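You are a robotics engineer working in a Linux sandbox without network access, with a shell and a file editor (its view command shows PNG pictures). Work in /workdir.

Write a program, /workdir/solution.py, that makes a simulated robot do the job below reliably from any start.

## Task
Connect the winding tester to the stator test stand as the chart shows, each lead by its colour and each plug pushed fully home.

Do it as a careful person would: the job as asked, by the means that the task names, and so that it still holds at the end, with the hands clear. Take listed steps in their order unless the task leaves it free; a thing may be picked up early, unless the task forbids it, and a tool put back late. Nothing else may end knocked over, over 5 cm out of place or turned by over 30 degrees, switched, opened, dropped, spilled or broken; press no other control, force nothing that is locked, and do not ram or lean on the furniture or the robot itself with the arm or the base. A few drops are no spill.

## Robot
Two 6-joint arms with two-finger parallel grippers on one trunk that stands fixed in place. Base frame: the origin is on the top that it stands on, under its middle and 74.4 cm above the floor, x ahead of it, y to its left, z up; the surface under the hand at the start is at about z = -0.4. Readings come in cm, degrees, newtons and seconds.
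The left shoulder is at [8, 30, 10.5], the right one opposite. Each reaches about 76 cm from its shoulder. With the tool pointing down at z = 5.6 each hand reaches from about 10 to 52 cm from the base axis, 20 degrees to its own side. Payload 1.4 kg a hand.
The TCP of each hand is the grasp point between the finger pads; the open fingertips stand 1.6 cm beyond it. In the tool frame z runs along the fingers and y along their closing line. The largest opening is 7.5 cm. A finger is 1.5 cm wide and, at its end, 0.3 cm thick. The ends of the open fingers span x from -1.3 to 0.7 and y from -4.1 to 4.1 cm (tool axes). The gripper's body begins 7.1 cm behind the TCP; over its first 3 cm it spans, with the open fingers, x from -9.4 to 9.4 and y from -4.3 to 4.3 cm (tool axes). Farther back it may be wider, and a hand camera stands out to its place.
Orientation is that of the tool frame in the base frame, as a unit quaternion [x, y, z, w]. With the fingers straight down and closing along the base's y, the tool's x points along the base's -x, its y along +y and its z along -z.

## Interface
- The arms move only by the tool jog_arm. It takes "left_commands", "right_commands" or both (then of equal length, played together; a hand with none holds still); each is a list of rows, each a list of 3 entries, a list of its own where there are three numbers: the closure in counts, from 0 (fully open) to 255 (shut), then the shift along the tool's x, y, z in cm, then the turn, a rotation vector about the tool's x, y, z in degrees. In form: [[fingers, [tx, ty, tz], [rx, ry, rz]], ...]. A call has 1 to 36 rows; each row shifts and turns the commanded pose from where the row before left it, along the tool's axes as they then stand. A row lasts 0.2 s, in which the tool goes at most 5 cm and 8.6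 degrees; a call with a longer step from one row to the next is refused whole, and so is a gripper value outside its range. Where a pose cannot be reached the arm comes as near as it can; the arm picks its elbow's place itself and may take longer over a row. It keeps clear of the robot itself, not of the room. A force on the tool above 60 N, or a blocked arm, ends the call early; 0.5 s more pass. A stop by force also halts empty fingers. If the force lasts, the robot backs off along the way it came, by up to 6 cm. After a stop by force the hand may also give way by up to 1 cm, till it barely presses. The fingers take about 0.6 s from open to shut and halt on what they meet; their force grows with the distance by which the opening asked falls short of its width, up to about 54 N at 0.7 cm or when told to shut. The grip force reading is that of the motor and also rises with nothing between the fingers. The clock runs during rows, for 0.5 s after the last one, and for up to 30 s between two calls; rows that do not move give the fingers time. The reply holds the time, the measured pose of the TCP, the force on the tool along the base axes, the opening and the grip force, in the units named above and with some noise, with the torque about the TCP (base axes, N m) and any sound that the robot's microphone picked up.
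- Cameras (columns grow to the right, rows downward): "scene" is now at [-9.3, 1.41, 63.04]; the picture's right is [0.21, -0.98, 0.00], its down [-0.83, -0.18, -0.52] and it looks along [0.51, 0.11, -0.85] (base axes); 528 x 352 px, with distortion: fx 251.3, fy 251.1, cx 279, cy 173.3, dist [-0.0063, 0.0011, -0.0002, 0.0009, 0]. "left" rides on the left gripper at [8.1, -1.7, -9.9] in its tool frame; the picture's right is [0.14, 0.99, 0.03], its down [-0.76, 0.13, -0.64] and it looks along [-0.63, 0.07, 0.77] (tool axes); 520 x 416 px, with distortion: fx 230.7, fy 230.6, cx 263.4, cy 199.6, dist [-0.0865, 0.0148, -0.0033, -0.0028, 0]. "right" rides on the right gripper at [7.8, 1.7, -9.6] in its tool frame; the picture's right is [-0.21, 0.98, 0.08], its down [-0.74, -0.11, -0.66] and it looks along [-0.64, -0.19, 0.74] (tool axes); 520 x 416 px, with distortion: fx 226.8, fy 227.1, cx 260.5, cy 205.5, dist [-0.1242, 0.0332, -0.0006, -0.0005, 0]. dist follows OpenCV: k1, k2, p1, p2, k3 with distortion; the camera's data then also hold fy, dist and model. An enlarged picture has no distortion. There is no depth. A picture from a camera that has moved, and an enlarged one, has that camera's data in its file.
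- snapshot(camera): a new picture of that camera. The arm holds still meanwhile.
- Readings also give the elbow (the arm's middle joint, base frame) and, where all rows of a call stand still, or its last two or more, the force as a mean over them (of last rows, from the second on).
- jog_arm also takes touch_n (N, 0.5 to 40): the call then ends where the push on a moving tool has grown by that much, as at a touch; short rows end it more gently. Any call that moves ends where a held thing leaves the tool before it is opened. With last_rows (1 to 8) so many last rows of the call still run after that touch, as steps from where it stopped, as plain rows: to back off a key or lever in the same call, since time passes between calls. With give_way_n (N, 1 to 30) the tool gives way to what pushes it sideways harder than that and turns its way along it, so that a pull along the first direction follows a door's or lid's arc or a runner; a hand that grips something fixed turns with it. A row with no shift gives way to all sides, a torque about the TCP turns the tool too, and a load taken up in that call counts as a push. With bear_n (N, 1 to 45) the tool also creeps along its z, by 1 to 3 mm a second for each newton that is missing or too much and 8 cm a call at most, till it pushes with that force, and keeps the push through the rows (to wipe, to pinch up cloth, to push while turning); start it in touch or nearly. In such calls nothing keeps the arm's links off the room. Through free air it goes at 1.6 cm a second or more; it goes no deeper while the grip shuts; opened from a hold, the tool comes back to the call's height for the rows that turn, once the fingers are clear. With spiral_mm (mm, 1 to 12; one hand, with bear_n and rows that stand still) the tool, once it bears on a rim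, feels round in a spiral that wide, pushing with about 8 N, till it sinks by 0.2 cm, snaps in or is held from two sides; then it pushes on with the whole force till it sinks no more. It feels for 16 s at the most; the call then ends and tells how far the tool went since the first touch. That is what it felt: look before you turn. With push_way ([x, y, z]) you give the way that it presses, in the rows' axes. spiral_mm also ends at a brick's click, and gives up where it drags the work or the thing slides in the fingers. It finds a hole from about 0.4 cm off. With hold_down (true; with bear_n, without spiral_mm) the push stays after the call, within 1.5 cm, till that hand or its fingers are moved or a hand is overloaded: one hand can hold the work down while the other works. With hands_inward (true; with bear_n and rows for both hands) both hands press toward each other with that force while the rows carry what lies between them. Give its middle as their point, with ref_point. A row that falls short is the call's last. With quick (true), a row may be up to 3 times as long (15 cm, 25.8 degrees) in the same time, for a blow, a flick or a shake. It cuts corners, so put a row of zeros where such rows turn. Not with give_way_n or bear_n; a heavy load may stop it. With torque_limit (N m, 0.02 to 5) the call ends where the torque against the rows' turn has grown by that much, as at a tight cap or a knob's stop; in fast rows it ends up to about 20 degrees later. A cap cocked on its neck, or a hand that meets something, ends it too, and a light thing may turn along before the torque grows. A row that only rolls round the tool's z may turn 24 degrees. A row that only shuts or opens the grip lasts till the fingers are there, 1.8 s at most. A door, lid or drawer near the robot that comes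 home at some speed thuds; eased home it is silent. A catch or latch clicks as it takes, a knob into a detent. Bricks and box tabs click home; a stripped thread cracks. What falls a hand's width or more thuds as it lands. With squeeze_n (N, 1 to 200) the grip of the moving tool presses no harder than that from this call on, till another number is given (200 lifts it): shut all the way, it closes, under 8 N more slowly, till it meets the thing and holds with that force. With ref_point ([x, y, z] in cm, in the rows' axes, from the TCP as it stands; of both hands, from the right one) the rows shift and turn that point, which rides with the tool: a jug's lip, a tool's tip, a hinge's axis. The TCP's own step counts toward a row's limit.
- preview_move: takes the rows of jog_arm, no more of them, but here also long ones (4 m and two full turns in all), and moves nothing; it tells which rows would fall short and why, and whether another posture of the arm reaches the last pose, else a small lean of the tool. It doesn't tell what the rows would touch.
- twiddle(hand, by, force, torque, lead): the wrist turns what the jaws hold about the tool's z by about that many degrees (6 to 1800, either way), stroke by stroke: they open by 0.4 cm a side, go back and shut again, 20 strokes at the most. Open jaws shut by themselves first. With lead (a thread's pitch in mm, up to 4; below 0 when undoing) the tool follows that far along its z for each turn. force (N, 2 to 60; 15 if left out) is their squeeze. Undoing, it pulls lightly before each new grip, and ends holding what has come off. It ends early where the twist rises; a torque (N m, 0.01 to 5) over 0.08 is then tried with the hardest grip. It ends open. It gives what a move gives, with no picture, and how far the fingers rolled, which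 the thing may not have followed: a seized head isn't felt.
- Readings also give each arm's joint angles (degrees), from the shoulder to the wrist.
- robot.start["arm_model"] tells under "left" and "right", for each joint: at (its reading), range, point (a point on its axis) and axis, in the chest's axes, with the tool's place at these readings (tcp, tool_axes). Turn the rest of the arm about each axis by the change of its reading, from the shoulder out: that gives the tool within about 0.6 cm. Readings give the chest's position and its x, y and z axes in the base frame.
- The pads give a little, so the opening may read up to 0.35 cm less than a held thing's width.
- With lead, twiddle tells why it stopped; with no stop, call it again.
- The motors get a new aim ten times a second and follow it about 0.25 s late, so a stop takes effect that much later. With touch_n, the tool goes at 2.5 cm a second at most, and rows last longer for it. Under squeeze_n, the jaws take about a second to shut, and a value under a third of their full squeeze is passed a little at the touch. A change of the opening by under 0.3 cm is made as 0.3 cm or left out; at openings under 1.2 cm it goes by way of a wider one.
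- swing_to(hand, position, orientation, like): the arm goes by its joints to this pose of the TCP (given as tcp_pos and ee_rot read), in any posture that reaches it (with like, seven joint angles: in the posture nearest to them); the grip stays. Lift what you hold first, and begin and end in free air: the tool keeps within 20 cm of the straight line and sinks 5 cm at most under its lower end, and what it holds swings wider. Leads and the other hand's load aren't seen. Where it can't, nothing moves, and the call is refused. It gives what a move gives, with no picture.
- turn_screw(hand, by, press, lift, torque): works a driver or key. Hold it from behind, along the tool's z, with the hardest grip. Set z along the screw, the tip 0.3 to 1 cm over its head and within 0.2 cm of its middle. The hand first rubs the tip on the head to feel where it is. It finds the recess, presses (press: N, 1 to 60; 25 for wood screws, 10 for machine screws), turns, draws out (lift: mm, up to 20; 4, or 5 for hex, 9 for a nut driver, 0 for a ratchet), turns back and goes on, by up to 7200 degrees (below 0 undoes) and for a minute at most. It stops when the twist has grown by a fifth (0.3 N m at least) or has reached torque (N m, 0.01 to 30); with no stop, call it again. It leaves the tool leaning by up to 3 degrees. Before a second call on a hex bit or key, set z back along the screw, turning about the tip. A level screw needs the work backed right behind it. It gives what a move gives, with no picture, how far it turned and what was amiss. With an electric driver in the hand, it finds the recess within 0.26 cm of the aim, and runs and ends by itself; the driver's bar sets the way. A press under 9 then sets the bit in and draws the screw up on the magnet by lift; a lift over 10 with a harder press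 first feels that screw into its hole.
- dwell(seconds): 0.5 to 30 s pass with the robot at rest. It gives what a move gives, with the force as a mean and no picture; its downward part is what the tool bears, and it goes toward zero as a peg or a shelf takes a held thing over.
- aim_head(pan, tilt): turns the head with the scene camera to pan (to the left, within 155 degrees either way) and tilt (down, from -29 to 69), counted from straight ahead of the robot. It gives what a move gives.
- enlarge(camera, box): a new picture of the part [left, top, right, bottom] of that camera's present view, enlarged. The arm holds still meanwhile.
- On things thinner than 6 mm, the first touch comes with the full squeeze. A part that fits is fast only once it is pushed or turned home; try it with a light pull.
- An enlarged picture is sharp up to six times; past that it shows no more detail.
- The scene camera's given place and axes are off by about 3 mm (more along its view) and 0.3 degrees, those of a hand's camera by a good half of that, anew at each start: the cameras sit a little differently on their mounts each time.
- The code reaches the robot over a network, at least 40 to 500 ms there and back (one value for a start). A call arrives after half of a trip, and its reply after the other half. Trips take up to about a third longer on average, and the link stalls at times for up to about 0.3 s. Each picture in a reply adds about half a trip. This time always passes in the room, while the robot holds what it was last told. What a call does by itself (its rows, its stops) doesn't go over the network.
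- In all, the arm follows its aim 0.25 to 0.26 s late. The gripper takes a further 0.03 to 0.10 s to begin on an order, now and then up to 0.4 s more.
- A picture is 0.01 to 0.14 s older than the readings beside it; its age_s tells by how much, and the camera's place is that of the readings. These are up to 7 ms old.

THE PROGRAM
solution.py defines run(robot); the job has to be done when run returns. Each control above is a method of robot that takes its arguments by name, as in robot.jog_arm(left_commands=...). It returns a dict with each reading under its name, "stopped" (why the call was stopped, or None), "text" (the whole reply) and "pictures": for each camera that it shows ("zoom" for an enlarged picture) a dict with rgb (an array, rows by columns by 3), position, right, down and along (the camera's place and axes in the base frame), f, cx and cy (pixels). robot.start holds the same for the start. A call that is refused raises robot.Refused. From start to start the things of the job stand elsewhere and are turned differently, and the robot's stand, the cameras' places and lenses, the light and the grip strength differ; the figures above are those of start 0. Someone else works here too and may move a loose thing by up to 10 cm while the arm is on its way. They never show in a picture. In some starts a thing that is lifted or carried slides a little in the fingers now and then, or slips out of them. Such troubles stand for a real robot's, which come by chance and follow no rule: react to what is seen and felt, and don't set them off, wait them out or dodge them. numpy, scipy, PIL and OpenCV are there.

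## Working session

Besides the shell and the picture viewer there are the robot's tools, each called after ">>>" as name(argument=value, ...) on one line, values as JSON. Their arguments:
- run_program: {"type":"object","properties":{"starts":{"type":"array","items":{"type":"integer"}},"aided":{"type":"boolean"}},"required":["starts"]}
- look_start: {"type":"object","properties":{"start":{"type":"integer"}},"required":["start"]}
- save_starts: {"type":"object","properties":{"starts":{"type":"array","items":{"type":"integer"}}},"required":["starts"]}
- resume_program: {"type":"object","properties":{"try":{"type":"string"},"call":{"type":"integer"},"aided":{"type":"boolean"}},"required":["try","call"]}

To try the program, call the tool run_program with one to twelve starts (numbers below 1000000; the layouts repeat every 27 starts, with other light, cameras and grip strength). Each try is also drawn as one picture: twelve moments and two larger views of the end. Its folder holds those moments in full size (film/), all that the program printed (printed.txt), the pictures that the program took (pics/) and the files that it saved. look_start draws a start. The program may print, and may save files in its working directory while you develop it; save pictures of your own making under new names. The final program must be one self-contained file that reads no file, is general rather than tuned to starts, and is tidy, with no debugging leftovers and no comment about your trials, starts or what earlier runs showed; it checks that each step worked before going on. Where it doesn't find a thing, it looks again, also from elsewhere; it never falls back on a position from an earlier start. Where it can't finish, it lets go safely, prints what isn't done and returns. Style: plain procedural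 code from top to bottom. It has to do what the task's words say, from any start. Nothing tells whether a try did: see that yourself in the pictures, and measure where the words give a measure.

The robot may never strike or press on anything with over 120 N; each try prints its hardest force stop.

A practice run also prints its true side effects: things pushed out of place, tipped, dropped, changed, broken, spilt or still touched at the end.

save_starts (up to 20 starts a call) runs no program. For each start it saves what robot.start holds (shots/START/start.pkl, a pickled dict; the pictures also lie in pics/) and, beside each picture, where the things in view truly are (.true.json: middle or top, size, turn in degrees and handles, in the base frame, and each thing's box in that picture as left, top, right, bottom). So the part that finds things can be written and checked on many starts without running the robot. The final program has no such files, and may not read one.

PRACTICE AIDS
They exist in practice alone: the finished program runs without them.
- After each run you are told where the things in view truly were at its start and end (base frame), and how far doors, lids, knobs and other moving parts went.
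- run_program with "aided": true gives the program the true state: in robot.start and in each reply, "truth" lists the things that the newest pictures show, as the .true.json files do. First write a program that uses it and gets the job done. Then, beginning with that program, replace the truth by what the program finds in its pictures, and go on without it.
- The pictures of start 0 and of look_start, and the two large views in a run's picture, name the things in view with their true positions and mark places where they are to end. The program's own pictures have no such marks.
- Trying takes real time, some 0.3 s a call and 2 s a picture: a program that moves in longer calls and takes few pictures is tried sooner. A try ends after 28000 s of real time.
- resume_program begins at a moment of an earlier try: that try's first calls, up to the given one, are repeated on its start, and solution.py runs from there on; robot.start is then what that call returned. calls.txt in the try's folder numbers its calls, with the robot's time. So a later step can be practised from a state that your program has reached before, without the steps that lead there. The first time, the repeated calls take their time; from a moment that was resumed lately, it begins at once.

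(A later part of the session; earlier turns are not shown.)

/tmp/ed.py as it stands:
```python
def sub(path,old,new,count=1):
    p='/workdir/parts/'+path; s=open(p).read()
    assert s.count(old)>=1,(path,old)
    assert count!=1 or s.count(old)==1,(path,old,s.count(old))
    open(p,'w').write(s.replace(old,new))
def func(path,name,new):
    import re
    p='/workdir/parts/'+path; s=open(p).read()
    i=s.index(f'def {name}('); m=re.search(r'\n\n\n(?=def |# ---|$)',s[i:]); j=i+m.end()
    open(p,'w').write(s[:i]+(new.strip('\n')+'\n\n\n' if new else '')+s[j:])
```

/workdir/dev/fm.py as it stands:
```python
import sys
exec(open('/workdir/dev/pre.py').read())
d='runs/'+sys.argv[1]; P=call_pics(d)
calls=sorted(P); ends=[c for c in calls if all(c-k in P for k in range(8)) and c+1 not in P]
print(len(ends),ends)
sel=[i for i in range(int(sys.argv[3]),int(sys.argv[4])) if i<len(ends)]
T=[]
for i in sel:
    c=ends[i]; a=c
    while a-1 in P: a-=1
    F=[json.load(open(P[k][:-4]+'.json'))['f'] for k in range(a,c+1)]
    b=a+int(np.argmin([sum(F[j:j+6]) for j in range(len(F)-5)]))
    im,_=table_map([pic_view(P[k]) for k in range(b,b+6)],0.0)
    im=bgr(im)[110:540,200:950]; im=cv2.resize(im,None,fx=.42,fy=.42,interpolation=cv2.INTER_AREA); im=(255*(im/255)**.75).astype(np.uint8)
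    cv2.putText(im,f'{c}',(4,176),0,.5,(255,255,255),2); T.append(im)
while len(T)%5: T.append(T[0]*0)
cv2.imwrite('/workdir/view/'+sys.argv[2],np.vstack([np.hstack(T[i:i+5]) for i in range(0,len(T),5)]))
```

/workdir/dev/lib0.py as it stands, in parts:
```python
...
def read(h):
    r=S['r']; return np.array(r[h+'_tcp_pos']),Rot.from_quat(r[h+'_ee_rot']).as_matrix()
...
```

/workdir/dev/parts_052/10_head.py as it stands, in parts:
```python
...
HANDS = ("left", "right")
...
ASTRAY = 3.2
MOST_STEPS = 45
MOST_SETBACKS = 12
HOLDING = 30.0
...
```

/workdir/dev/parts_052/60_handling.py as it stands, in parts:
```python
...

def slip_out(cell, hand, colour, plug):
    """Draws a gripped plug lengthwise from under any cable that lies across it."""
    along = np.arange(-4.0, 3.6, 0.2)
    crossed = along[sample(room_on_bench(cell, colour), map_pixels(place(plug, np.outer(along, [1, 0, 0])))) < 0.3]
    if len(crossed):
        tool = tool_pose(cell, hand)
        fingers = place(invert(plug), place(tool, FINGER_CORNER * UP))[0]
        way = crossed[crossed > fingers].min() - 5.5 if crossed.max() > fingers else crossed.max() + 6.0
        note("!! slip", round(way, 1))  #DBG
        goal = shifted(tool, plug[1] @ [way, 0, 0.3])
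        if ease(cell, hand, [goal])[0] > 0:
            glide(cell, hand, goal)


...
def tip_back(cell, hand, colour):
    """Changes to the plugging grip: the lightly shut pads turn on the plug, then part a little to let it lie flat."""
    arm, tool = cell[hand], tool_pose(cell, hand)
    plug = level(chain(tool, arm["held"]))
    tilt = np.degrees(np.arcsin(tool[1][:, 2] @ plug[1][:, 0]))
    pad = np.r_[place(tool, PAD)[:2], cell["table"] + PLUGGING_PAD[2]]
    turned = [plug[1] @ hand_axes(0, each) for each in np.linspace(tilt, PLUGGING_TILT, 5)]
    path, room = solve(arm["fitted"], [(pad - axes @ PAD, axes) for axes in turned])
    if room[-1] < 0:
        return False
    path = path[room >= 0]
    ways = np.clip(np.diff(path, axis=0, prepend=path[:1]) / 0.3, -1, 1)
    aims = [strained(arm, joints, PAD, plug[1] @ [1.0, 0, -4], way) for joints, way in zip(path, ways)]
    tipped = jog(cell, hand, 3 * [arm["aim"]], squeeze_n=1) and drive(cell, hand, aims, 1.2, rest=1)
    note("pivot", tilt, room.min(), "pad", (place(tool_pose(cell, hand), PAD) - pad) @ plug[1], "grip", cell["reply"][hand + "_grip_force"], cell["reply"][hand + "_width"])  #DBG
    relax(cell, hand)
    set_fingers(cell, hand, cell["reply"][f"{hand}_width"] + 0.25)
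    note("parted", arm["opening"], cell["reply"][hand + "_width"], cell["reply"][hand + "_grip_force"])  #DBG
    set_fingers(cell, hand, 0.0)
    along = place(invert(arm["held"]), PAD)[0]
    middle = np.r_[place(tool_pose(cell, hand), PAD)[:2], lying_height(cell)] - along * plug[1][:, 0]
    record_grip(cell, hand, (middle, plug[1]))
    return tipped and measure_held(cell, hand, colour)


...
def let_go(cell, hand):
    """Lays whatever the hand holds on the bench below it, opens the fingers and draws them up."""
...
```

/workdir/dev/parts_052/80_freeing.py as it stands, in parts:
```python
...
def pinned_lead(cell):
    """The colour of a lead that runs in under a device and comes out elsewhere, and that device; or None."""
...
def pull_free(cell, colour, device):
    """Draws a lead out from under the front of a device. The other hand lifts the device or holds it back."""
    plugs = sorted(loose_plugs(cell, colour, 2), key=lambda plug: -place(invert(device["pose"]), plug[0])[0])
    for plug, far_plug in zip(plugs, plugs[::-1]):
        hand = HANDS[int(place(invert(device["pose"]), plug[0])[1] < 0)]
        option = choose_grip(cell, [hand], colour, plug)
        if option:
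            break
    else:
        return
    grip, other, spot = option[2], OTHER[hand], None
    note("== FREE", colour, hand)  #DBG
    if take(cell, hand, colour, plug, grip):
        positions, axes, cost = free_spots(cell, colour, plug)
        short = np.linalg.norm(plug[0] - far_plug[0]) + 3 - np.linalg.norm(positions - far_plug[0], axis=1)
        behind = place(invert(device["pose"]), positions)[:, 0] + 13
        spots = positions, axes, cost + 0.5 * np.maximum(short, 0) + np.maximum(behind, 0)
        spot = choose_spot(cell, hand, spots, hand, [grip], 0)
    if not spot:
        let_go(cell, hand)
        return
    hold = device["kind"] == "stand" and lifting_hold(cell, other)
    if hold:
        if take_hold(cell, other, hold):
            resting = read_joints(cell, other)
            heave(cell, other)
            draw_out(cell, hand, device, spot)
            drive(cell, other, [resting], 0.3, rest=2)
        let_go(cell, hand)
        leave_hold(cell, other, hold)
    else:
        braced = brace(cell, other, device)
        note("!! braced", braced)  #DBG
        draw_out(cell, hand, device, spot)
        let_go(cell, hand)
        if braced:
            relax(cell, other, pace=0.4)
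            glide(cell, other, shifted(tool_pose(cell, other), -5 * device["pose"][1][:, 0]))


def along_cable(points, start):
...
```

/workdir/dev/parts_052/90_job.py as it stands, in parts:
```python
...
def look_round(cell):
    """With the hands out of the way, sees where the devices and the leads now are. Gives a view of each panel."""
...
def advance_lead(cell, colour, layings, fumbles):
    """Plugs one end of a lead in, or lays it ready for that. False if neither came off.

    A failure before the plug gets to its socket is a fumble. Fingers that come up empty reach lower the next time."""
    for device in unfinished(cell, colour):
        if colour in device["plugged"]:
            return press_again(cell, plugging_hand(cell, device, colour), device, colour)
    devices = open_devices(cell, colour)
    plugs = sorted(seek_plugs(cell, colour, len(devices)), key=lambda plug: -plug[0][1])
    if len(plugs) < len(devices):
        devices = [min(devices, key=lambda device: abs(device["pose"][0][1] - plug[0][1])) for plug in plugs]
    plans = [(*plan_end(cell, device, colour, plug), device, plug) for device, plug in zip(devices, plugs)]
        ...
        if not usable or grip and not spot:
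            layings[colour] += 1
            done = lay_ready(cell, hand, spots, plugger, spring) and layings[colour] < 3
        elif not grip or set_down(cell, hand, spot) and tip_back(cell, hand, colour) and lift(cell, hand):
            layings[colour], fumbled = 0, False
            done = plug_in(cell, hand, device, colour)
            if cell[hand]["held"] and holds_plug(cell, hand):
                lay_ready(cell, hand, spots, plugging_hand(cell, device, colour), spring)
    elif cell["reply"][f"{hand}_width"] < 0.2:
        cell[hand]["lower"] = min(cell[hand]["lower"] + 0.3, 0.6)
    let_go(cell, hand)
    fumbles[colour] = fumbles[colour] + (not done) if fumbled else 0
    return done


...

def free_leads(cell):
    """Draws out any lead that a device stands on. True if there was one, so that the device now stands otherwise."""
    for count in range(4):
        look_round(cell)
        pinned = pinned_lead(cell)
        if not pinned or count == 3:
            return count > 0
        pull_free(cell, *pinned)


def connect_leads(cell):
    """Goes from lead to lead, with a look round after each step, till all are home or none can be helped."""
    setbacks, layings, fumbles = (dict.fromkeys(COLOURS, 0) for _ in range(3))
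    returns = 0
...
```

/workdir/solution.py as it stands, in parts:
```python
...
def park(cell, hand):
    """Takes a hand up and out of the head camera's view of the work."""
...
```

View /workdir/view/m2.png

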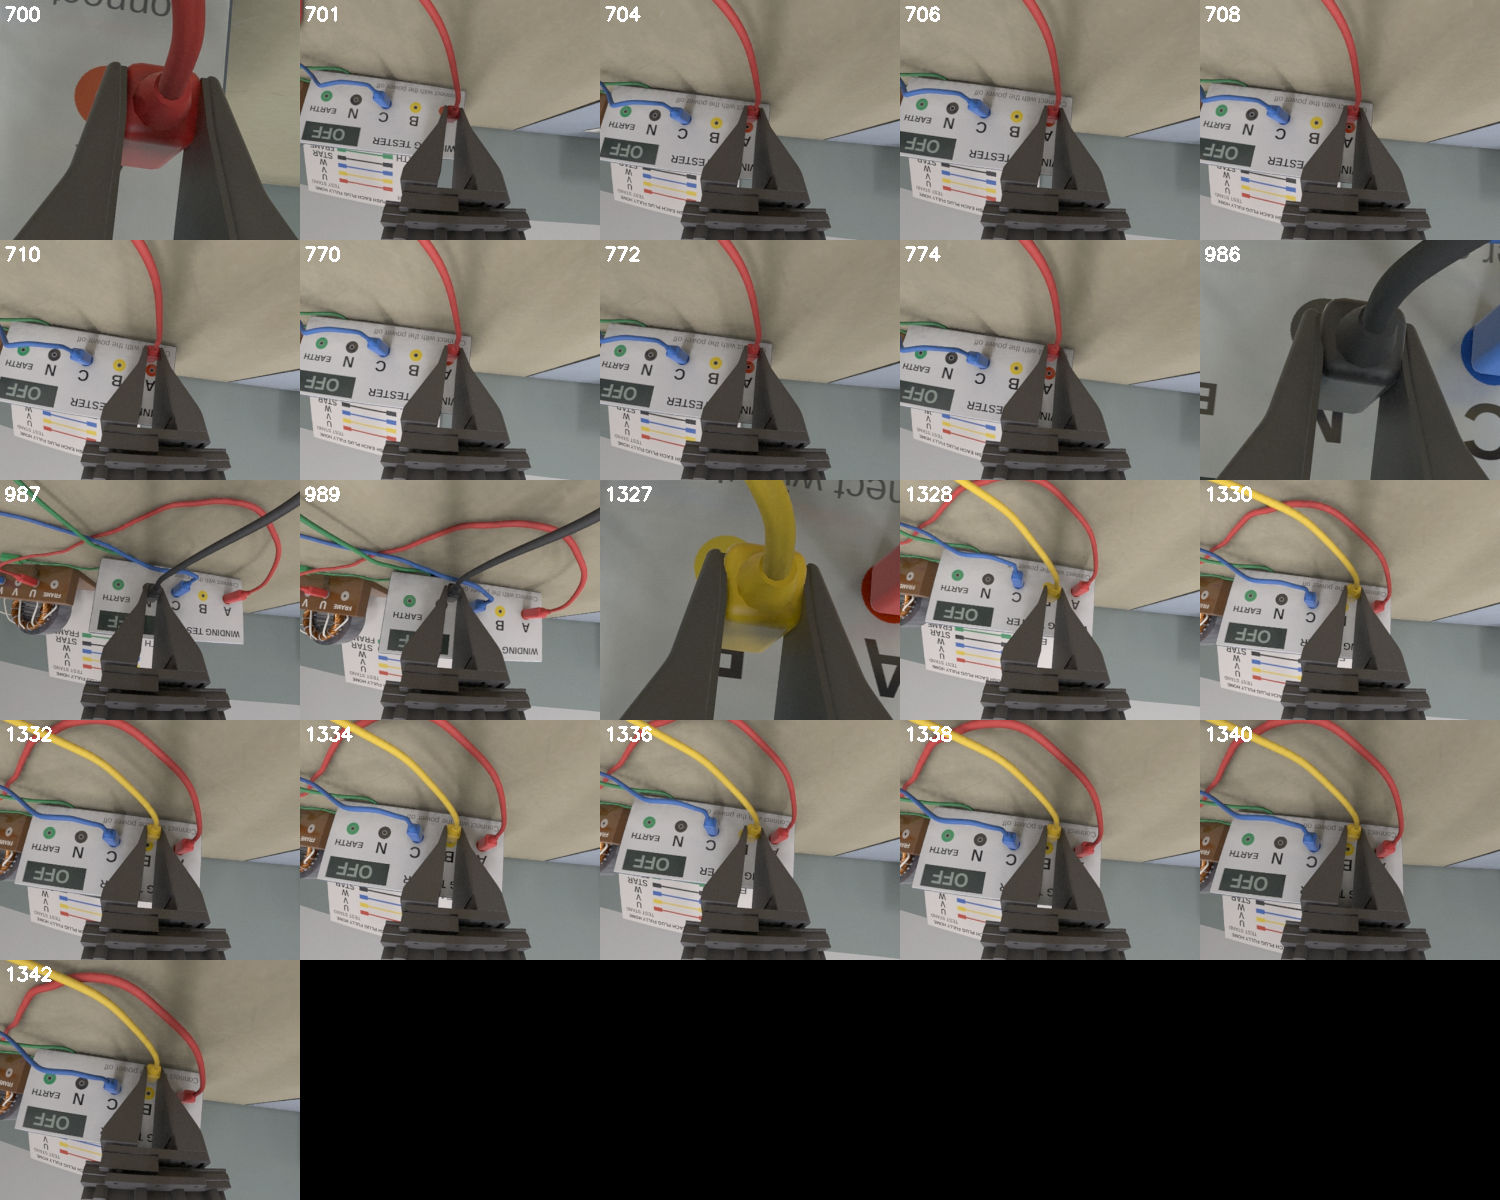

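```bash
cd /workdir; cat > /tmp/e.py <<'E'
exec(open('/workdir/dev/ed.py').read())
func('90_job.py','free_leads','''def free_leads(cell):
    """Draws out any lead that a device stands on. True if one was pulled, so that the device now stands otherwise."""
    pulls = 0
    for _ in range(MOST_SETBACKS):
        look_round(cell)
        pinned = pulls < MOST_PULLS and pinned_lead(cell)
        if not pinned:
            break
        pulls += pull_free(cell, *pinned)
    for hand in HANDS:
        park(cell, hand)
    return pulls > 0
''')
sub('10_head.py','MOST_STEPS = 45\n','MOST_STEPS = 60\nMOST_PULLS = 3\n')
sub('80_freeing.py','''    """Draws a lead out from under the front of a device. The other hand lifts the device or holds it back."""''',
'''    """Draws a lead out from under the front of a device. False if the hand gets no grip on it.

    The other hand lifts the device or holds it back."""''')
sub('80_freeing.py','''    else:
        return
    grip, other''','''    else:
        return False
    grip, other''')
sub('80_freeing.py','''    if not spot:
        let_go(cell, hand)
        return
''','''    if not spot:
        mind_empty_grip(cell, hand)
        let_go(cell, hand)
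        return False
''')
sub('80_freeing.py','''-5 * device["pose"][1][:, 0]))
''','''-5 * device["pose"][1][:, 0]))
    return True
''')
sub('60_handling.py','''def slip_out(cell''','''def mind_empty_grip(cell, hand):
    """Fingers that have come up empty reach lower the next time."""
    if cell["reply"][f"{hand}_width"] < 0.2:
        cell[hand]["lower"] = min(cell[hand]["lower"] + 0.3, 0.6)


def slip_out(cell''')
sub('90_job.py','''    elif cell["reply"][f"{hand}_width"] < 0.2:
        cell[hand]["lower"] = min(cell[hand]["lower"] + 0.3, 0.6)
''','''    else:
        mind_empty_grip(cell, hand)
''')
sub('90_job.py',''' is a fumble. Fingers that come up empty reach lower the next time."""''',''' is a fumble."""''')
E
python3 /tmp/e.py; python3 dev/lint.py; python3 dev/build.py final; diff dev/final_052.py solution.py; cp solution.py dev/final_053.py; rm -rf dev/parts_053; cp -r parts dev/parts_053
```

```text
unused ['run'] dups []
run UNDEFINED {'refusal'}
long []
DEV run UNDEFINED {'refusal'}
['final'] 2311 lines
69c69,70
< MOST_STEPS = 45
---
> MOST_STEPS = 60
> MOST_PULLS = 3
1439a1441,1446
> def mind_empty_grip(cell, hand):
>     """Fingers that have come up empty reach lower the next time."""
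>     if cell["reply"][f"{hand}_width"] < 0.2:
>         cell[hand]["lower"] = min(cell[hand]["lower"] + 0.3, 0.6)
> 
> 
1966c1973,1975
<     """Draws a lead out from under the front of a device. The other hand lifts the device or holds it back."""
---
>     """Draws a lead out from under the front of a device. False if the hand gets no grip on it.
> 
>     The other hand lifts the device or holds it back."""
1974c1983
<         return
---
>         return False
1982a1992
>         mind_empty_grip(cell, hand)
1984c1994
<         return
---
>         return False
2000a2011
>     return True
2189c2200
<     A failure before the plug gets to its socket is a fumble. Fingers that come up empty reach lower the next time."""
---
>     A failure before the plug gets to its socket is a fumble."""
2219,2220c2230,2231
<     elif cell["reply"][f"{hand}_width"] < 0.2:
<         cell[hand]["lower"] = min(cell[hand]["lower"] + 0.3, 0.6)
---
>     else:
>         mind_empty_grip(cell, hand)
2242,2243c2253,2255
<     """Draws out any lead that a device stands on. True if there was one, so that the device now stands otherwise."""
<     for count in range(4):
---
>     """Draws out any lead that a device stands on. True if one was pulled, so that the device now stands otherwise."""
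>     pulls = 0
>     for _ in range(MOST_SETBACKS):
2245,2248c2257,2263
<         pinned = pinned_lead(cell)
<         if not pinned or count == 3:
<             return count > 0
<         pull_free(cell, *pinned)
---
>         pinned = pulls < MOST_PULLS and pinned_lead(cell)
>         if not pinned:
>             break
>         pulls += pull_free(cell, *pinned)
>     for hand in HANDS:
>         park(cell, hand)
>     return pulls > 0
```

>>> run_program(starts=[136,111,112,113,114,115,116,117,118,119])

```text
start 136: the program ran to its end; ended at 2500 s after 1481 calls; force stops 0; side effects: none; picture: runs/053_start136/film.png
truly, at the start (base frame, cm): red test lead middle [35.4, 7.8, -0.4]; red plug middle [36.5, 33.5, -0.2], turned 54.0 degrees; red plug middle [37.1, -16.3, -0.1], turned -54.0 degrees; yellow test lead middle [25.4, -1.3, -0.6]; yellow plug middle [15.7, 22.3, -0.2], turned -36.0 degrees; yellow plug middle [28.1, -26.3, -0.2], turned -45.0 degrees; blue test lead middle [41.2, -7.3, -0.6]; blue plug middle [36.1, 18.2, -0.2], turned 20.0 degrees; blue plug middle [46.4, -32.9, -0.2], turned 3.0 degrees; black test lead middle [30.2, 6.2, -0.6]; black plug middle [21.2, 30.2, -0.2], turned -160.0 degrees; black plug middle [32.4, -18.9, -0.2], turned 83.0 degrees; green test lead middle [47.8, 3.7, -0.6]; green plug middle [50.2, 29.6, -0.2], turned 82.0 degrees; green plug middle [45.6, -22.3, -0.2], turned 68.0 degrees; winding tester middle [48.3, 10.4, 4.8], turned -83.0 degrees
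truly, at the end (base frame, cm): red test lead middle [39.7, 5.6, 0.6]; red plug middle [48.1, 16.9, 3.0], turned -19.0 degrees; red plug middle [47.4, -11.7, 2.9], turned -81.0 degrees; yellow test lead middle [36.7, -3.5, 0.9]; yellow plug middle [48.8, 12.8, 2.9], turned -80.0 degrees; yellow plug middle [48.1, -15.8, 2.9], turned 161.0 degrees; blue test lead middle [38.7, -8.7, 0.3]; blue plug middle [49.5, 8.7, 3.0], turned -81.0 degrees; blue plug middle [48.7, -19.9, 2.9], turned 103.0 degrees; black test lead middle [37.9, -10.6, 1.0]; black plug middle [50.2, 4.5, 2.9], turned 98.0 degrees; black plug middle [49.4, -24.1, 2.9], turned 113.0 degrees; green test lead middle [38.6, 0.3, 2.0]; green plug middle [50.8, 0.4, 3.0], turned -81.0 degrees; green plug middle [46.7, -7.5, 2.9], turned -81.0 degrees; phase separator middle [21.1, 50.3, 4.1], turned -81.0 degrees

start 111: the program ran to its end; ended at 2899 s after 1631 calls; force stops 0; side effects: none; picture: runs/053_start111/film.png
truly, at the start (base frame, cm): red test lead middle [22.7, -11.3, 0.2]; red plug middle [30.1, 13.1, 0.6], turned 78.0 degrees; red plug middle [27.0, -34.6, 0.6], turned 171.0 degrees; yellow test lead middle [16.5, -14.6, 0.4]; yellow plug middle [11.5, 10.0, 0.6], turned 35.0 degrees; blue test lead middle [43.9, -17.9, 0.2]; blue plug middle [40.7, 8.1, 0.6], turned 156.0 degrees; blue plug middle [47.2, -43.9, 0.6], turned 89.0 degrees; black test lead middle [19.0, -3.1, 0.2]; black plug middle [20.1, 22.8, 0.6], turned 138.0 degrees; black plug middle [18.2, -28.7, 0.6], turned -169.0 degrees; green test lead middle [35.2, -5.0, 0.2]; green plug middle [39.3, 19.5, 0.6], turned 51.0 degrees; green plug middle [32.8, -30.5, 0.6], turned -6.0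 degrees; stator test stand middle [48.0, -24.2, 7.3], turned -89.0 degrees; phase separator middle [27.6, 44.3, 4.5], turned -91.0 degrees
truly, at the end (base frame, cm): red test lead middle [23.8, 16.3, 1.0]; red plug middle [38.4, 18.4, 3.8], turned -95.0 degrees; red plug middle [30.2, 6.8, 0.9], turned -7.0 degrees; yellow test lead middle [28.7, -1.1, 1.6]; yellow plug middle [36.6, 14.5, 3.8], turned -102.0 degrees; yellow plug middle [40.8, -20.2, 3.8], turned -107.0 degrees; blue test lead middle [32.3, -3.5, 2.1]; blue plug middle [34.6, 10.7, 3.8], turned 9.0 degrees; blue plug middle [39.6, -24.3, 3.8], turned -107.0 degrees; black test lead middle [29.2, -6.6, 2.6]; black plug middle [32.9, 6.7, 3.8], turned -89.0 degrees; black plug middle [38.4, -28.5, 3.8], turned 81.0 degrees; green test lead middle [29.8, 1.9, 2.8]; green plug middle [31.2, 2.8, 3.8], turned -112.0 degrees; green plug middle [43.3, -12.0, 3.8], turned -105.0 degrees; phase separator middle [27.6, 44.3, 4.5], turned -91.0 degrees
Not done: the red lead is not home in the stand.

start 112: the program ran to its end; ended at 1348 s after 891 calls; force stops 0; side effects: none; picture: runs/053_start112/film.png
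truly, at the start (base frame, cm): red test lead middle [29.3, -3.6, -0.1]; red plug middle [29.4, 21.9, 0.3], turned -154.0 degrees; red plug middle [33.3, -28.2, 0.3], turned -13.0 degrees; yellow test lead middle [27.1, -16.7, -0.1]; yellow plug middle [23.5, 9.2, 0.3], turned 114.0 degrees; yellow plug middle [30.7, -42.7, 0.3], turned 109.0 degrees; blue test lead middle [41.4, 1.8, -0.1]; blue plug middle [39.3, 27.5, 0.3], turned 60.0 degrees; blue plug middle [44.5, -24.1, 0.3], turned -14.0 degrees; black test lead middle [17.7, -1.1, -0.1]; black plug middle [17.3, 23.4, 0.3], turned 42.0 degrees; black plug middle [27.5, -24.8, 0.3], turned -3.0 degrees; green test lead middle [38.2, 1.7, 0.0]; green plug middle [42.8, 27.4, 0.3], turned 22.0 degrees; green plug middle [36.2, -24.3, 0.3], turned -155.0 degrees; stator test stand middle [53.1, -20.4, 6.9], turned -86.0 degrees
truly, at the end (base frame, cm): red test lead middle [31.4, -2.8, 1.4]; red plug middle [39.4, 15.7, 3.6], turned -70.0 degrees; red plug middle [44.9, -16.5, 3.6], turned -128.0 degrees; yellow test lead middle [31.5, -6.5, 1.5]; yellow plug middle [40.4, 11.4, 3.6], turned -68.0 degrees; yellow plug middle [45.3, -20.9, 3.6], turned 116.0 degrees; blue test lead middle [32.2, -10.1, 1.3]; blue plug middle [41.5, 7.1, 3.6], turned -65.0 degrees; blue plug middle [45.6, -25.3, 3.6], turned -127.0 degrees; black test lead middle [32.8, -14.9, 1.6]; black plug middle [42.3, 2.8, 3.6], turned -103.0 degrees; black plug middle [45.9, -29.7, 3.6], turned 113.0 degrees; green test lead middle [32.0, -9.4, 0.5]; green plug middle [43.3, -1.4, 3.6], turned 91.0 degrees; green plug middle [44.7, -12.2, 3.6], turned -91.0 degrees; phase separator middle [24.0, 47.8, 4.6], turned -86.0 degrees

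start 113: the program ran to its end; ended at 1366 s after 995 calls; force stops 0; side effects: none; picture: runs/053_start113/film.png
truly, at the start (base frame, cm): red test lead middle [28.7, 17.7, -0.3]; red plug middle [28.8, 41.2, 0.2], turned -65.0 degrees; red plug middle [28.5, -8.3, -0.1], turned 1.0 degrees; yellow test lead middle [24.1, 12.0, -0.6]; yellow plug middle [18.5, -12.6, -0.1], turned 48.0 degrees; blue test lead middle [41.4, 13.7, -0.6]; blue plug middle [45.9, 39.5, -0.1], turned -156.0 degrees; blue plug middle [37.1, -12.1, -0.1], turned -30.0 degrees; black test lead middle [28.3, 12.7, -0.6]; black plug middle [34.8, 36.2, -0.1], turned 148.0 degrees; black plug middle [24.9, -12.6, -0.1], turned 2.0 degrees; green test lead middle [34.5, 3.8, -0.6]; green plug middle [37.6, 26.5, -0.1], turned -79.0 degrees; green plug middle [28.7, -19.3, -0.1], turned -76.0 degrees; winding tester middle [52.6, 21.0, 4.7], turned -100.0 degrees; stator test stand middle [49.0, -12.3, 6.4], turned -93.0 degrees
truly, at the end (base frame, cm): red test lead middle [37.8, 13.5, 2.2]; red plug middle [48.7, 31.2, 3.1], turned -97.0 degrees; red plug middle [41.4, -7.5, 3.1], turned 87.0 degrees; yellow test lead middle [36.2, 8.4, 1.9]; yellow plug middle [47.8, 26.9, 3.1], turned -101.0 degrees; yellow plug middle [41.2, -11.9, 3.1], turned 116.0 degrees; blue test lead middle [36.3, 4.3, 1.0]; blue plug middle [46.9, 22.7, 3.1], turned -91.0 degrees; blue plug middle [41.0, -16.3, 3.1], turned 107.0 degrees; black test lead middle [35.3, -0.1, 2.1]; black plug middle [45.9, 18.4, 3.1], turned -85.0 degrees; black plug middle [40.7, -20.7, 3.1], turned 111.0 degrees; green test lead middle [30.6, 4.6, 0.5]; green plug middle [45.0, 14.1, 3.1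], turned 48.0 degrees; green plug middle [41.6, -3.2, 3.1], turned 119.0 degrees; phase separator middle [32.9, 64.8, 4.2], turned -99.0 degrees

start 114: the program ran to its end; ended at 2711 s after 1978 calls; force stops 0; side effects: none; picture: runs/053_start114/film.png
truly, at the start (base frame, cm): red test lead middle [29.4, -15.1, -0.4]; red plug middle [30.2, 10.9, -0.2], turned -128.0 degrees; red plug middle [28.2, -41.2, -0.2], turned -5.0 degrees; yellow test lead middle [15.0, -3.3, -0.6]; yellow plug middle [13.7, 20.7, -0.2], turned -46.0 degrees; yellow plug middle [15.3, -27.3, -0.2], turned -34.0 degrees; blue test lead middle [37.9, -7.1, -0.6]; blue plug middle [39.7, 19.0, -0.2], turned -160.0 degrees; blue plug middle [36.3, -33.1, -0.2], turned -9.0 degrees; black test lead middle [25.9, -7.1, -0.6]; black plug middle [20.4, 16.6, -0.2], turned -120.0 degrees; black plug middle [25.0, -30.2, -0.2], turned 17.0 degrees; green test lead middle [27.5, -6.6, -0.2]; green plug middle [25.5, 18.5, -0.2], turned -119.0 degrees; green plug middle [30.9, -31.1, -0.2], turned -68.0 degrees; stator test stand middle [47.0, -24.9, 6.2], turned -87.0 degrees
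truly, at the end (base frame, cm): red test lead middle [29.5, -10.7, 0.7]; red plug middle [29.3, 6.0, 0.1], turned 154.0 degrees; red plug middle [42.8, -17.2, 3.0], turned 77.0 degrees; yellow test lead middle [30.0, -6.1, 0.9]; yellow plug middle [42.9, 7.3, 3.0], turned -70.0 degrees; yellow plug middle [41.8, -21.3, 3.0], turned -104.0 degrees; blue test lead middle [32.3, -6.1, 1.2]; blue plug middle [42.7, 3.0, 3.0], turned -62.0 degrees; blue plug middle [40.7, -25.4, 3.0], turned -104.0 degrees; black test lead middle [29.7, -14.1, 0.8]; black plug middle [42.8, -1.2, 3.0], turned -70.0 degrees; black plug middle [39.8, -29.6, 3.0], turned 84.0 degrees; green test lead middle [36.7, -10.1, 2.4]; green plug middle [42.8, -5.5, 3.0], turned 32.0 degrees; green plug middle [43.8, -13.1, 3.0], turned 83.0 degrees; phase separator middle [29.2, 43.2, 3.9], turned -93.0 degrees
Not done: the red lead is not home in the tester.

start 115: the program ran to its end; ended at 1776 s after 1014 calls; force stops 0; side effects: none; picture: runs/053_start115/film.png
truly, at the start (base frame, cm): red test lead middle [31.0, 9.0, -0.6]; red plug middle [36.7, 33.2, -0.2], turned 19.0 degrees; red plug middle [28.5, -16.3, -0.2], turned -129.0 degrees; yellow test lead middle [24.2, -1.4, -0.6]; yellow plug middle [25.5, 24.2, -0.2], turned -81.0 degrees; yellow plug middle [22.6, -26.0, -0.2], turned -144.0 degrees; blue test lead middle [39.6, 10.1, -0.6]; blue plug middle [44.5, 35.6, -0.2], turned 146.0 degrees; blue plug middle [35.7, -15.5, -0.2], turned -92.0 degrees; black test lead middle [18.2, 15.9, -0.6]; black plug middle [28.0, 35.3, -0.2], turned -85.0 degrees; black plug middle [16.8, -6.6, -0.2], turned -135.0 degrees; green test lead middle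 [35.9, -2.5, -0.5]; green plug middle [36.8, 22.9, -0.2], turned 112.0 degrees; green plug middle [35.0, -25.4, -0.2], turned -3.0 degrees; winding tester middle [51.8, 17.5, 4.3], turned -100.0 degrees
truly, at the end (base frame, cm): red test lead middle [33.8, 9.9, 0.5]; red plug middle [46.0, 26.9, 2.8], turned -87.0 degrees; red plug middle [41.7, -7.4, 2.8], turned 91.0 degrees; yellow test lead middle [32.6, 6.7, 0.9]; yellow plug middle [45.3, 22.8, 2.8], turned -88.0 degrees; yellow plug middle [41.0, -11.4, 2.8], turned 141.0 degrees; blue test lead middle [32.6, 3.4, 0.7]; blue plug middle [44.6, 18.8, 2.8], turned -93.0 degrees; blue plug middle [40.6, -15.4, 2.8], turned -117.0 degrees; black test lead middle [31.8, -0.1, 0.8]; black plug middle [43.9, 14.8, 2.8], turned -90.0 degrees; black plug middle [40.0, -19.5, 2.8], turned 54.0 degrees; green test lead middle [32.2, 3.3, 0.8]; green plug middle [43.2, 10.8, 2.8], turned -23.0 degrees; green plug middle [42.3, -3.3, 2.8], turned 85.0 degrees; phase separator middle [29.4, 61.9, 3.6], turned -102.0 degrees

start 116: the program ran to its end; ended at 1429 s after 903 calls; force stops 0; side effects: none; picture: runs/053_start116/film.png
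truly, at the start (base frame, cm): red test lead middle [30.9, 1.4, 0.0]; red plug middle [38.0, 26.6, 0.4], turned 125.0 degrees; red plug middle [22.9, -23.5, 0.4], turned -111.0 degrees; yellow test lead middle [19.9, 6.7, -0.1]; yellow plug middle [31.3, 25.4, 0.4], turned -80.0 degrees; yellow plug middle [13.1, -16.5, 0.4], turned -77.0 degrees; blue test lead middle [34.2, -7.4, -0.1]; blue plug middle [42.6, 16.2, 0.4], turned 167.0 degrees; blue plug middle [28.2, -32.2, 0.4], turned -89.0 degrees; black test lead middle [27.5, -4.3, -0.1]; black plug middle [31.9, 21.5, 0.4], turned 136.0 degrees; black plug middle [19.2, -28.9, 0.4], turned -47.0 degrees; green test lead middle [30.3, -6.9, 0.0]; green plug middle [36.8, 18.4, 0.4], turned 112.0 degrees; green plug middle [25.5, -32.0, 0.4], turned -83.0 degrees; stator test stand middle [45.1, -21.8, 6.9], turned -110.0 degrees
truly, at the end (base frame, cm): red test lead middle [31.3, 2.6, 1.5]; red plug middle [44.1, 16.8, 3.6], turned -89.0 degrees; red plug middle [41.0, -14.8, 3.6], turned 81.0 degrees; yellow test lead middle [30.0, -0.7, 1.7]; yellow plug middle [43.3, 12.5, 3.6], turned -89.0 degrees; yellow plug middle [39.7, -18.9, 3.6], turned -107.0 degrees; blue test lead middle [29.5, -4.7, 1.1]; blue plug middle [42.9, 8.2, 3.6], turned -85.0 degrees; blue plug middle [38.3, -23.1, 3.6], turned 78.0 degrees; black test lead middle [28.5, -8.5, 1.4]; black plug middle [42.3, 3.9, 3.6], turned -89.0 degrees; black plug middle [37.1, -27.3, 3.6], turned -177.0 degrees; green test lead middle [29.6, -4.6, 1.5]; green plug middle [41.6, -0.4, 3.6], turned -95.0 degrees; green plug middle [42.3, -10.6, 3.6], turned -107.0 degrees; phase separator middle [26.0, 53.4, 4.4], turned -102.0 degrees

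start 117: the program ran to its end; ended at 1447 s after 945 calls; force stops 0; side effects: none; picture: runs/053_start117/film.png
truly, at the start (base frame, cm): red test lead middle [34.9, -3.2, 0.2]; red plug middle [30.6, 22.0, 0.6], turned 147.0 degrees; red plug middle [40.9, -28.5, 0.6], turned -80.0 degrees; yellow test lead middle [33.6, -18.3, 0.1]; yellow plug middle [22.8, 5.3, 0.6], turned -174.0 degrees; yellow plug middle [48.7, -37.9, 0.6], turned 38.0 degrees; blue test lead middle [41.5, 4.9, 0.1]; blue plug middle [38.0, 30.5, 0.6], turned -98.0 degrees; blue plug middle [47.6, -18.9, 0.6], turned 5.0 degrees; black test lead middle [22.2, 2.1, 0.1]; black plug middle [15.6, 27.2, 0.6], turned 109.0 degrees; black plug middle [32.7, -21.8, 0.6], turned 143.0 degrees; green test lead middle [38.5, -1.9, 0.1]; green plug middle [34.5, 23.8, 0.6], turned 81.0 degrees; green plug middle [43.1, -26.7, 0.6], turned 176.0 degrees; winding tester middle [49.1, 12.2, 5.4], turned -76.0 degrees
truly, at the end (base frame, cm): red test lead middle [32.6, -0.6, 1.3]; red plug middle [39.6, 18.8, 3.8], turned -67.0 degrees; red plug middle [45.8, -12.3, 3.8], turned 125.0 degrees; yellow test lead middle [33.5, -4.7, 2.0]; yellow plug middle [40.6, 14.6, 3.8], turned -65.0 degrees; yellow plug middle [46.9, -16.5, 3.8], turned -79.0 degrees; blue test lead middle [34.9, -8.2, 1.4]; blue plug middle [41.7, 10.4, 3.8], turned -58.0 degrees; blue plug middle [48.1, -20.7, 3.8], turned -141.0 degrees; black test lead middle [34.7, -12.0, 2.0]; black plug middle [42.6, 6.1, 3.8], turned -88.0 degrees; black plug middle [49.1, -24.9, 3.8], turned 127.0 degrees; green test lead middle [31.0, -4.0, 1.5]; green plug middle [43.8, 2.0, 3.8], turned -69.0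 degrees; green plug middle [44.8, -8.1, 3.8], turned 109.0 degrees; phase separator middle [16.4, 49.6, 4.6], turned -77.0 degrees

start 118: the program ran to its end; ended at 2501 s after 1826 calls; force stops 0; side effects: none; picture: runs/053_start118/film.png
truly, at the start (base frame, cm): red test lead middle [23.8, -9.4, -0.3]; red plug middle [32.0, 13.9, 0.1], turned -82.0 degrees; red plug middle [21.3, -34.1, 0.1], turned -164.0 degrees; yellow test lead middle [20.4, -10.0, -0.3]; yellow plug middle [20.1, 13.9, 0.1], turned -41.0 degrees; blue test lead middle [37.6, 4.8, 0.2]; blue plug middle [37.7, 29.6, 0.1], turned -46.0 degrees; blue plug middle [36.7, -20.9, 0.1], turned 175.0 degrees; black test lead middle [37.3, 4.6, -0.1]; black plug middle [42.1, 30.1, 0.1], turned 99.0 degrees; black plug middle [28.5, -19.5, 0.1], turned -162.0 degrees; green test lead middle [33.2, -8.8, -0.3]; green plug middle [36.7, 16.8, 0.1], turned -83.0 degrees; green plug middle [29.6, -34.5, 0.1], turned -60.0 degrees; stator test stand middle [46.9, -15.9, 6.5], turned -101.0 degrees; winding tester middle [51.3, 11.5, 4.9], turned -92.0 degrees
truly, at the end (base frame, cm): red test lead middle [30.5, 4.4, 1.4]; red plug middle [43.8, 20.2, 3.3], turned 84.0 degrees; red plug middle [40.3, -10.3, 3.3], turned 86.0 degrees; yellow test lead middle [30.2, 2.8, 1.1]; yellow plug middle [43.7, 16.0, 3.3], turned 66.0 degrees; yellow plug middle [39.5, -14.4, 3.3], turned 92.0 degrees; blue test lead middle [32.6, 0.9, 1.3]; blue plug middle [43.4, 11.7, 3.3], turned -93.0 degrees; blue plug middle [38.8, -18.6, 3.3], turned -101.0 degrees; black test lead middle [29.4, 1.6, 0.5]; black plug middle [43.3, 7.5, 3.3], turned -89.0 degrees; black plug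 middle [32.4, -8.6, 0.4], turned 172.0 degrees; green test lead middle [23.9, 10.4, 0.9]; green plug middle [43.1, 3.2, 3.3], turned 82.0 degrees; green plug middle [21.5, 12.2, 0.3], turned -61.0 degrees; phase separator middle [30.1, 54.2, 4.2], turned -100.0 degrees
Not done: the black lead is not home in the stand.
Not done: the green lead is not home in the stand.

start 119: the program ran to its end; ended at 1462 s after 1072 calls; force stops 0; side effects: none; picture: runs/053_start119/film.png
truly, at the start (base frame, cm): red test lead middle [30.3, 10.3, 0.2]; red plug middle [32.5, 36.1, 0.2], turned -134.0 degrees; red plug middle [28.4, -15.6, 0.2], turned -83.0 degrees; yellow test lead middle [20.6, 8.9, -0.1]; yellow plug middle [20.8, 30.9, 0.2], turned -43.0 degrees; yellow plug middle [9.0, -13.0, 0.2], turned -170.0 degrees; blue test lead middle [33.5, 18.1, 0.0]; blue plug middle [26.5, 41.1, 0.2], turned -6.0 degrees; blue plug middle [34.8, -5.1, 0.2], turned 103.0 degrees; black test lead middle [24.1, 18.5, -0.2]; black plug middle [23.3, -7.5, 0.2], turned -66.0 degrees; green test lead middle [30.1, 2.0, 0.2]; green plug middle [39.6, 25.1, 0.2], turned 163.0 degrees; green plug middle [24.2, -22.5, 0.2], turned -32.0 degrees; winding tester middle [50.8, 16.8, 4.8], turned -93.0 degrees; stator test stand middle [47.4, -13.2, 6.4], turned -77.0 degrees
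truly, at the end (base frame, cm): red test lead middle [33.8, 6.0, 1.1]; red plug middle [43.9, 25.4, 3.3], turned -87.0 degrees; red plug middle [39.2, -10.8, 3.3], turned -78.0 degrees; yellow test lead middle [32.5, 2.9, 2.2]; yellow plug middle [43.6, 21.3, 3.3], turned -80.0 degrees; yellow plug middle [40.2, -14.8, 3.4], turned 51.0 degrees; blue test lead middle [33.6, -0.4, 1.1]; blue plug middle [43.4, 17.1, 3.3], turned -90.0 degrees; blue plug middle [41.0, -18.9, 3.3], turned -88.0 degrees; black test lead middle [34.1, -3.5, 2.8]; black plug middle [43.2, 13.0, 3.3], turned -82.0 degrees; black plug middle [42.0, -22.9, 3.3], turned 103.0 degrees; green test lead middle [31.8, -0.5, 1.7]; green plug middle [43.0, 8.8, 3.3], turned 117.0 degrees; green plug middle [38.3, -6.7, 3.3], turned 129.0 degrees; phase separator middle [23.2, 61.2, 4.5], turned -94.0 degrees
```

```bash
cd /workdir; python3 dev/fm.py 053_start114 m3.png 1 41; python3 dev/fm.py 053_start118 m1.png 1 46; python3 dev/fm.py 053_start111 m2.png 1 36
```

```text
49 [16, 62, 121, 227, 262, 286, 330, 373, 391, 518, 588, 606, 669, 737, 779, 821, 864, 887, 930, 969, 1039, 1103, 1142, 1217, 1277, 1343, 1359, 1431, 1516, 1589, 1633, 1647, 1661, 1675, 1695, 1712, 1751, 1773, 1814, 1826, 1840, 1854, 1872, 1894, 1907, 1921, 1934, 1954, 1978]
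40 [16, 62, 142, 178, 242, 304, 344, 405, 468, 482, 538, 601, 689, 730, 763, 794, 825, 863, 923, 983, 1035, 1064, 1104, 1158, 1228, 1272, 1317, 1358, 1381, 1458, 1509, 1534, 1581, 1612, 1632, 1674, 1715, 1756, 1796, 1826]
40 [16, 54, 122, 180, 190, 226, 250, 309, 371, 427, 472, 562, 632, 715, 784, 820, 846, 889, 907, 964, 973, 983, 992, 1002, 1026, 1098, 1136, 1196, 1267, 1332, 1427, 1440, 1453, 1466, 1487, 1526, 1551, 1594, 1607, 1631]
```

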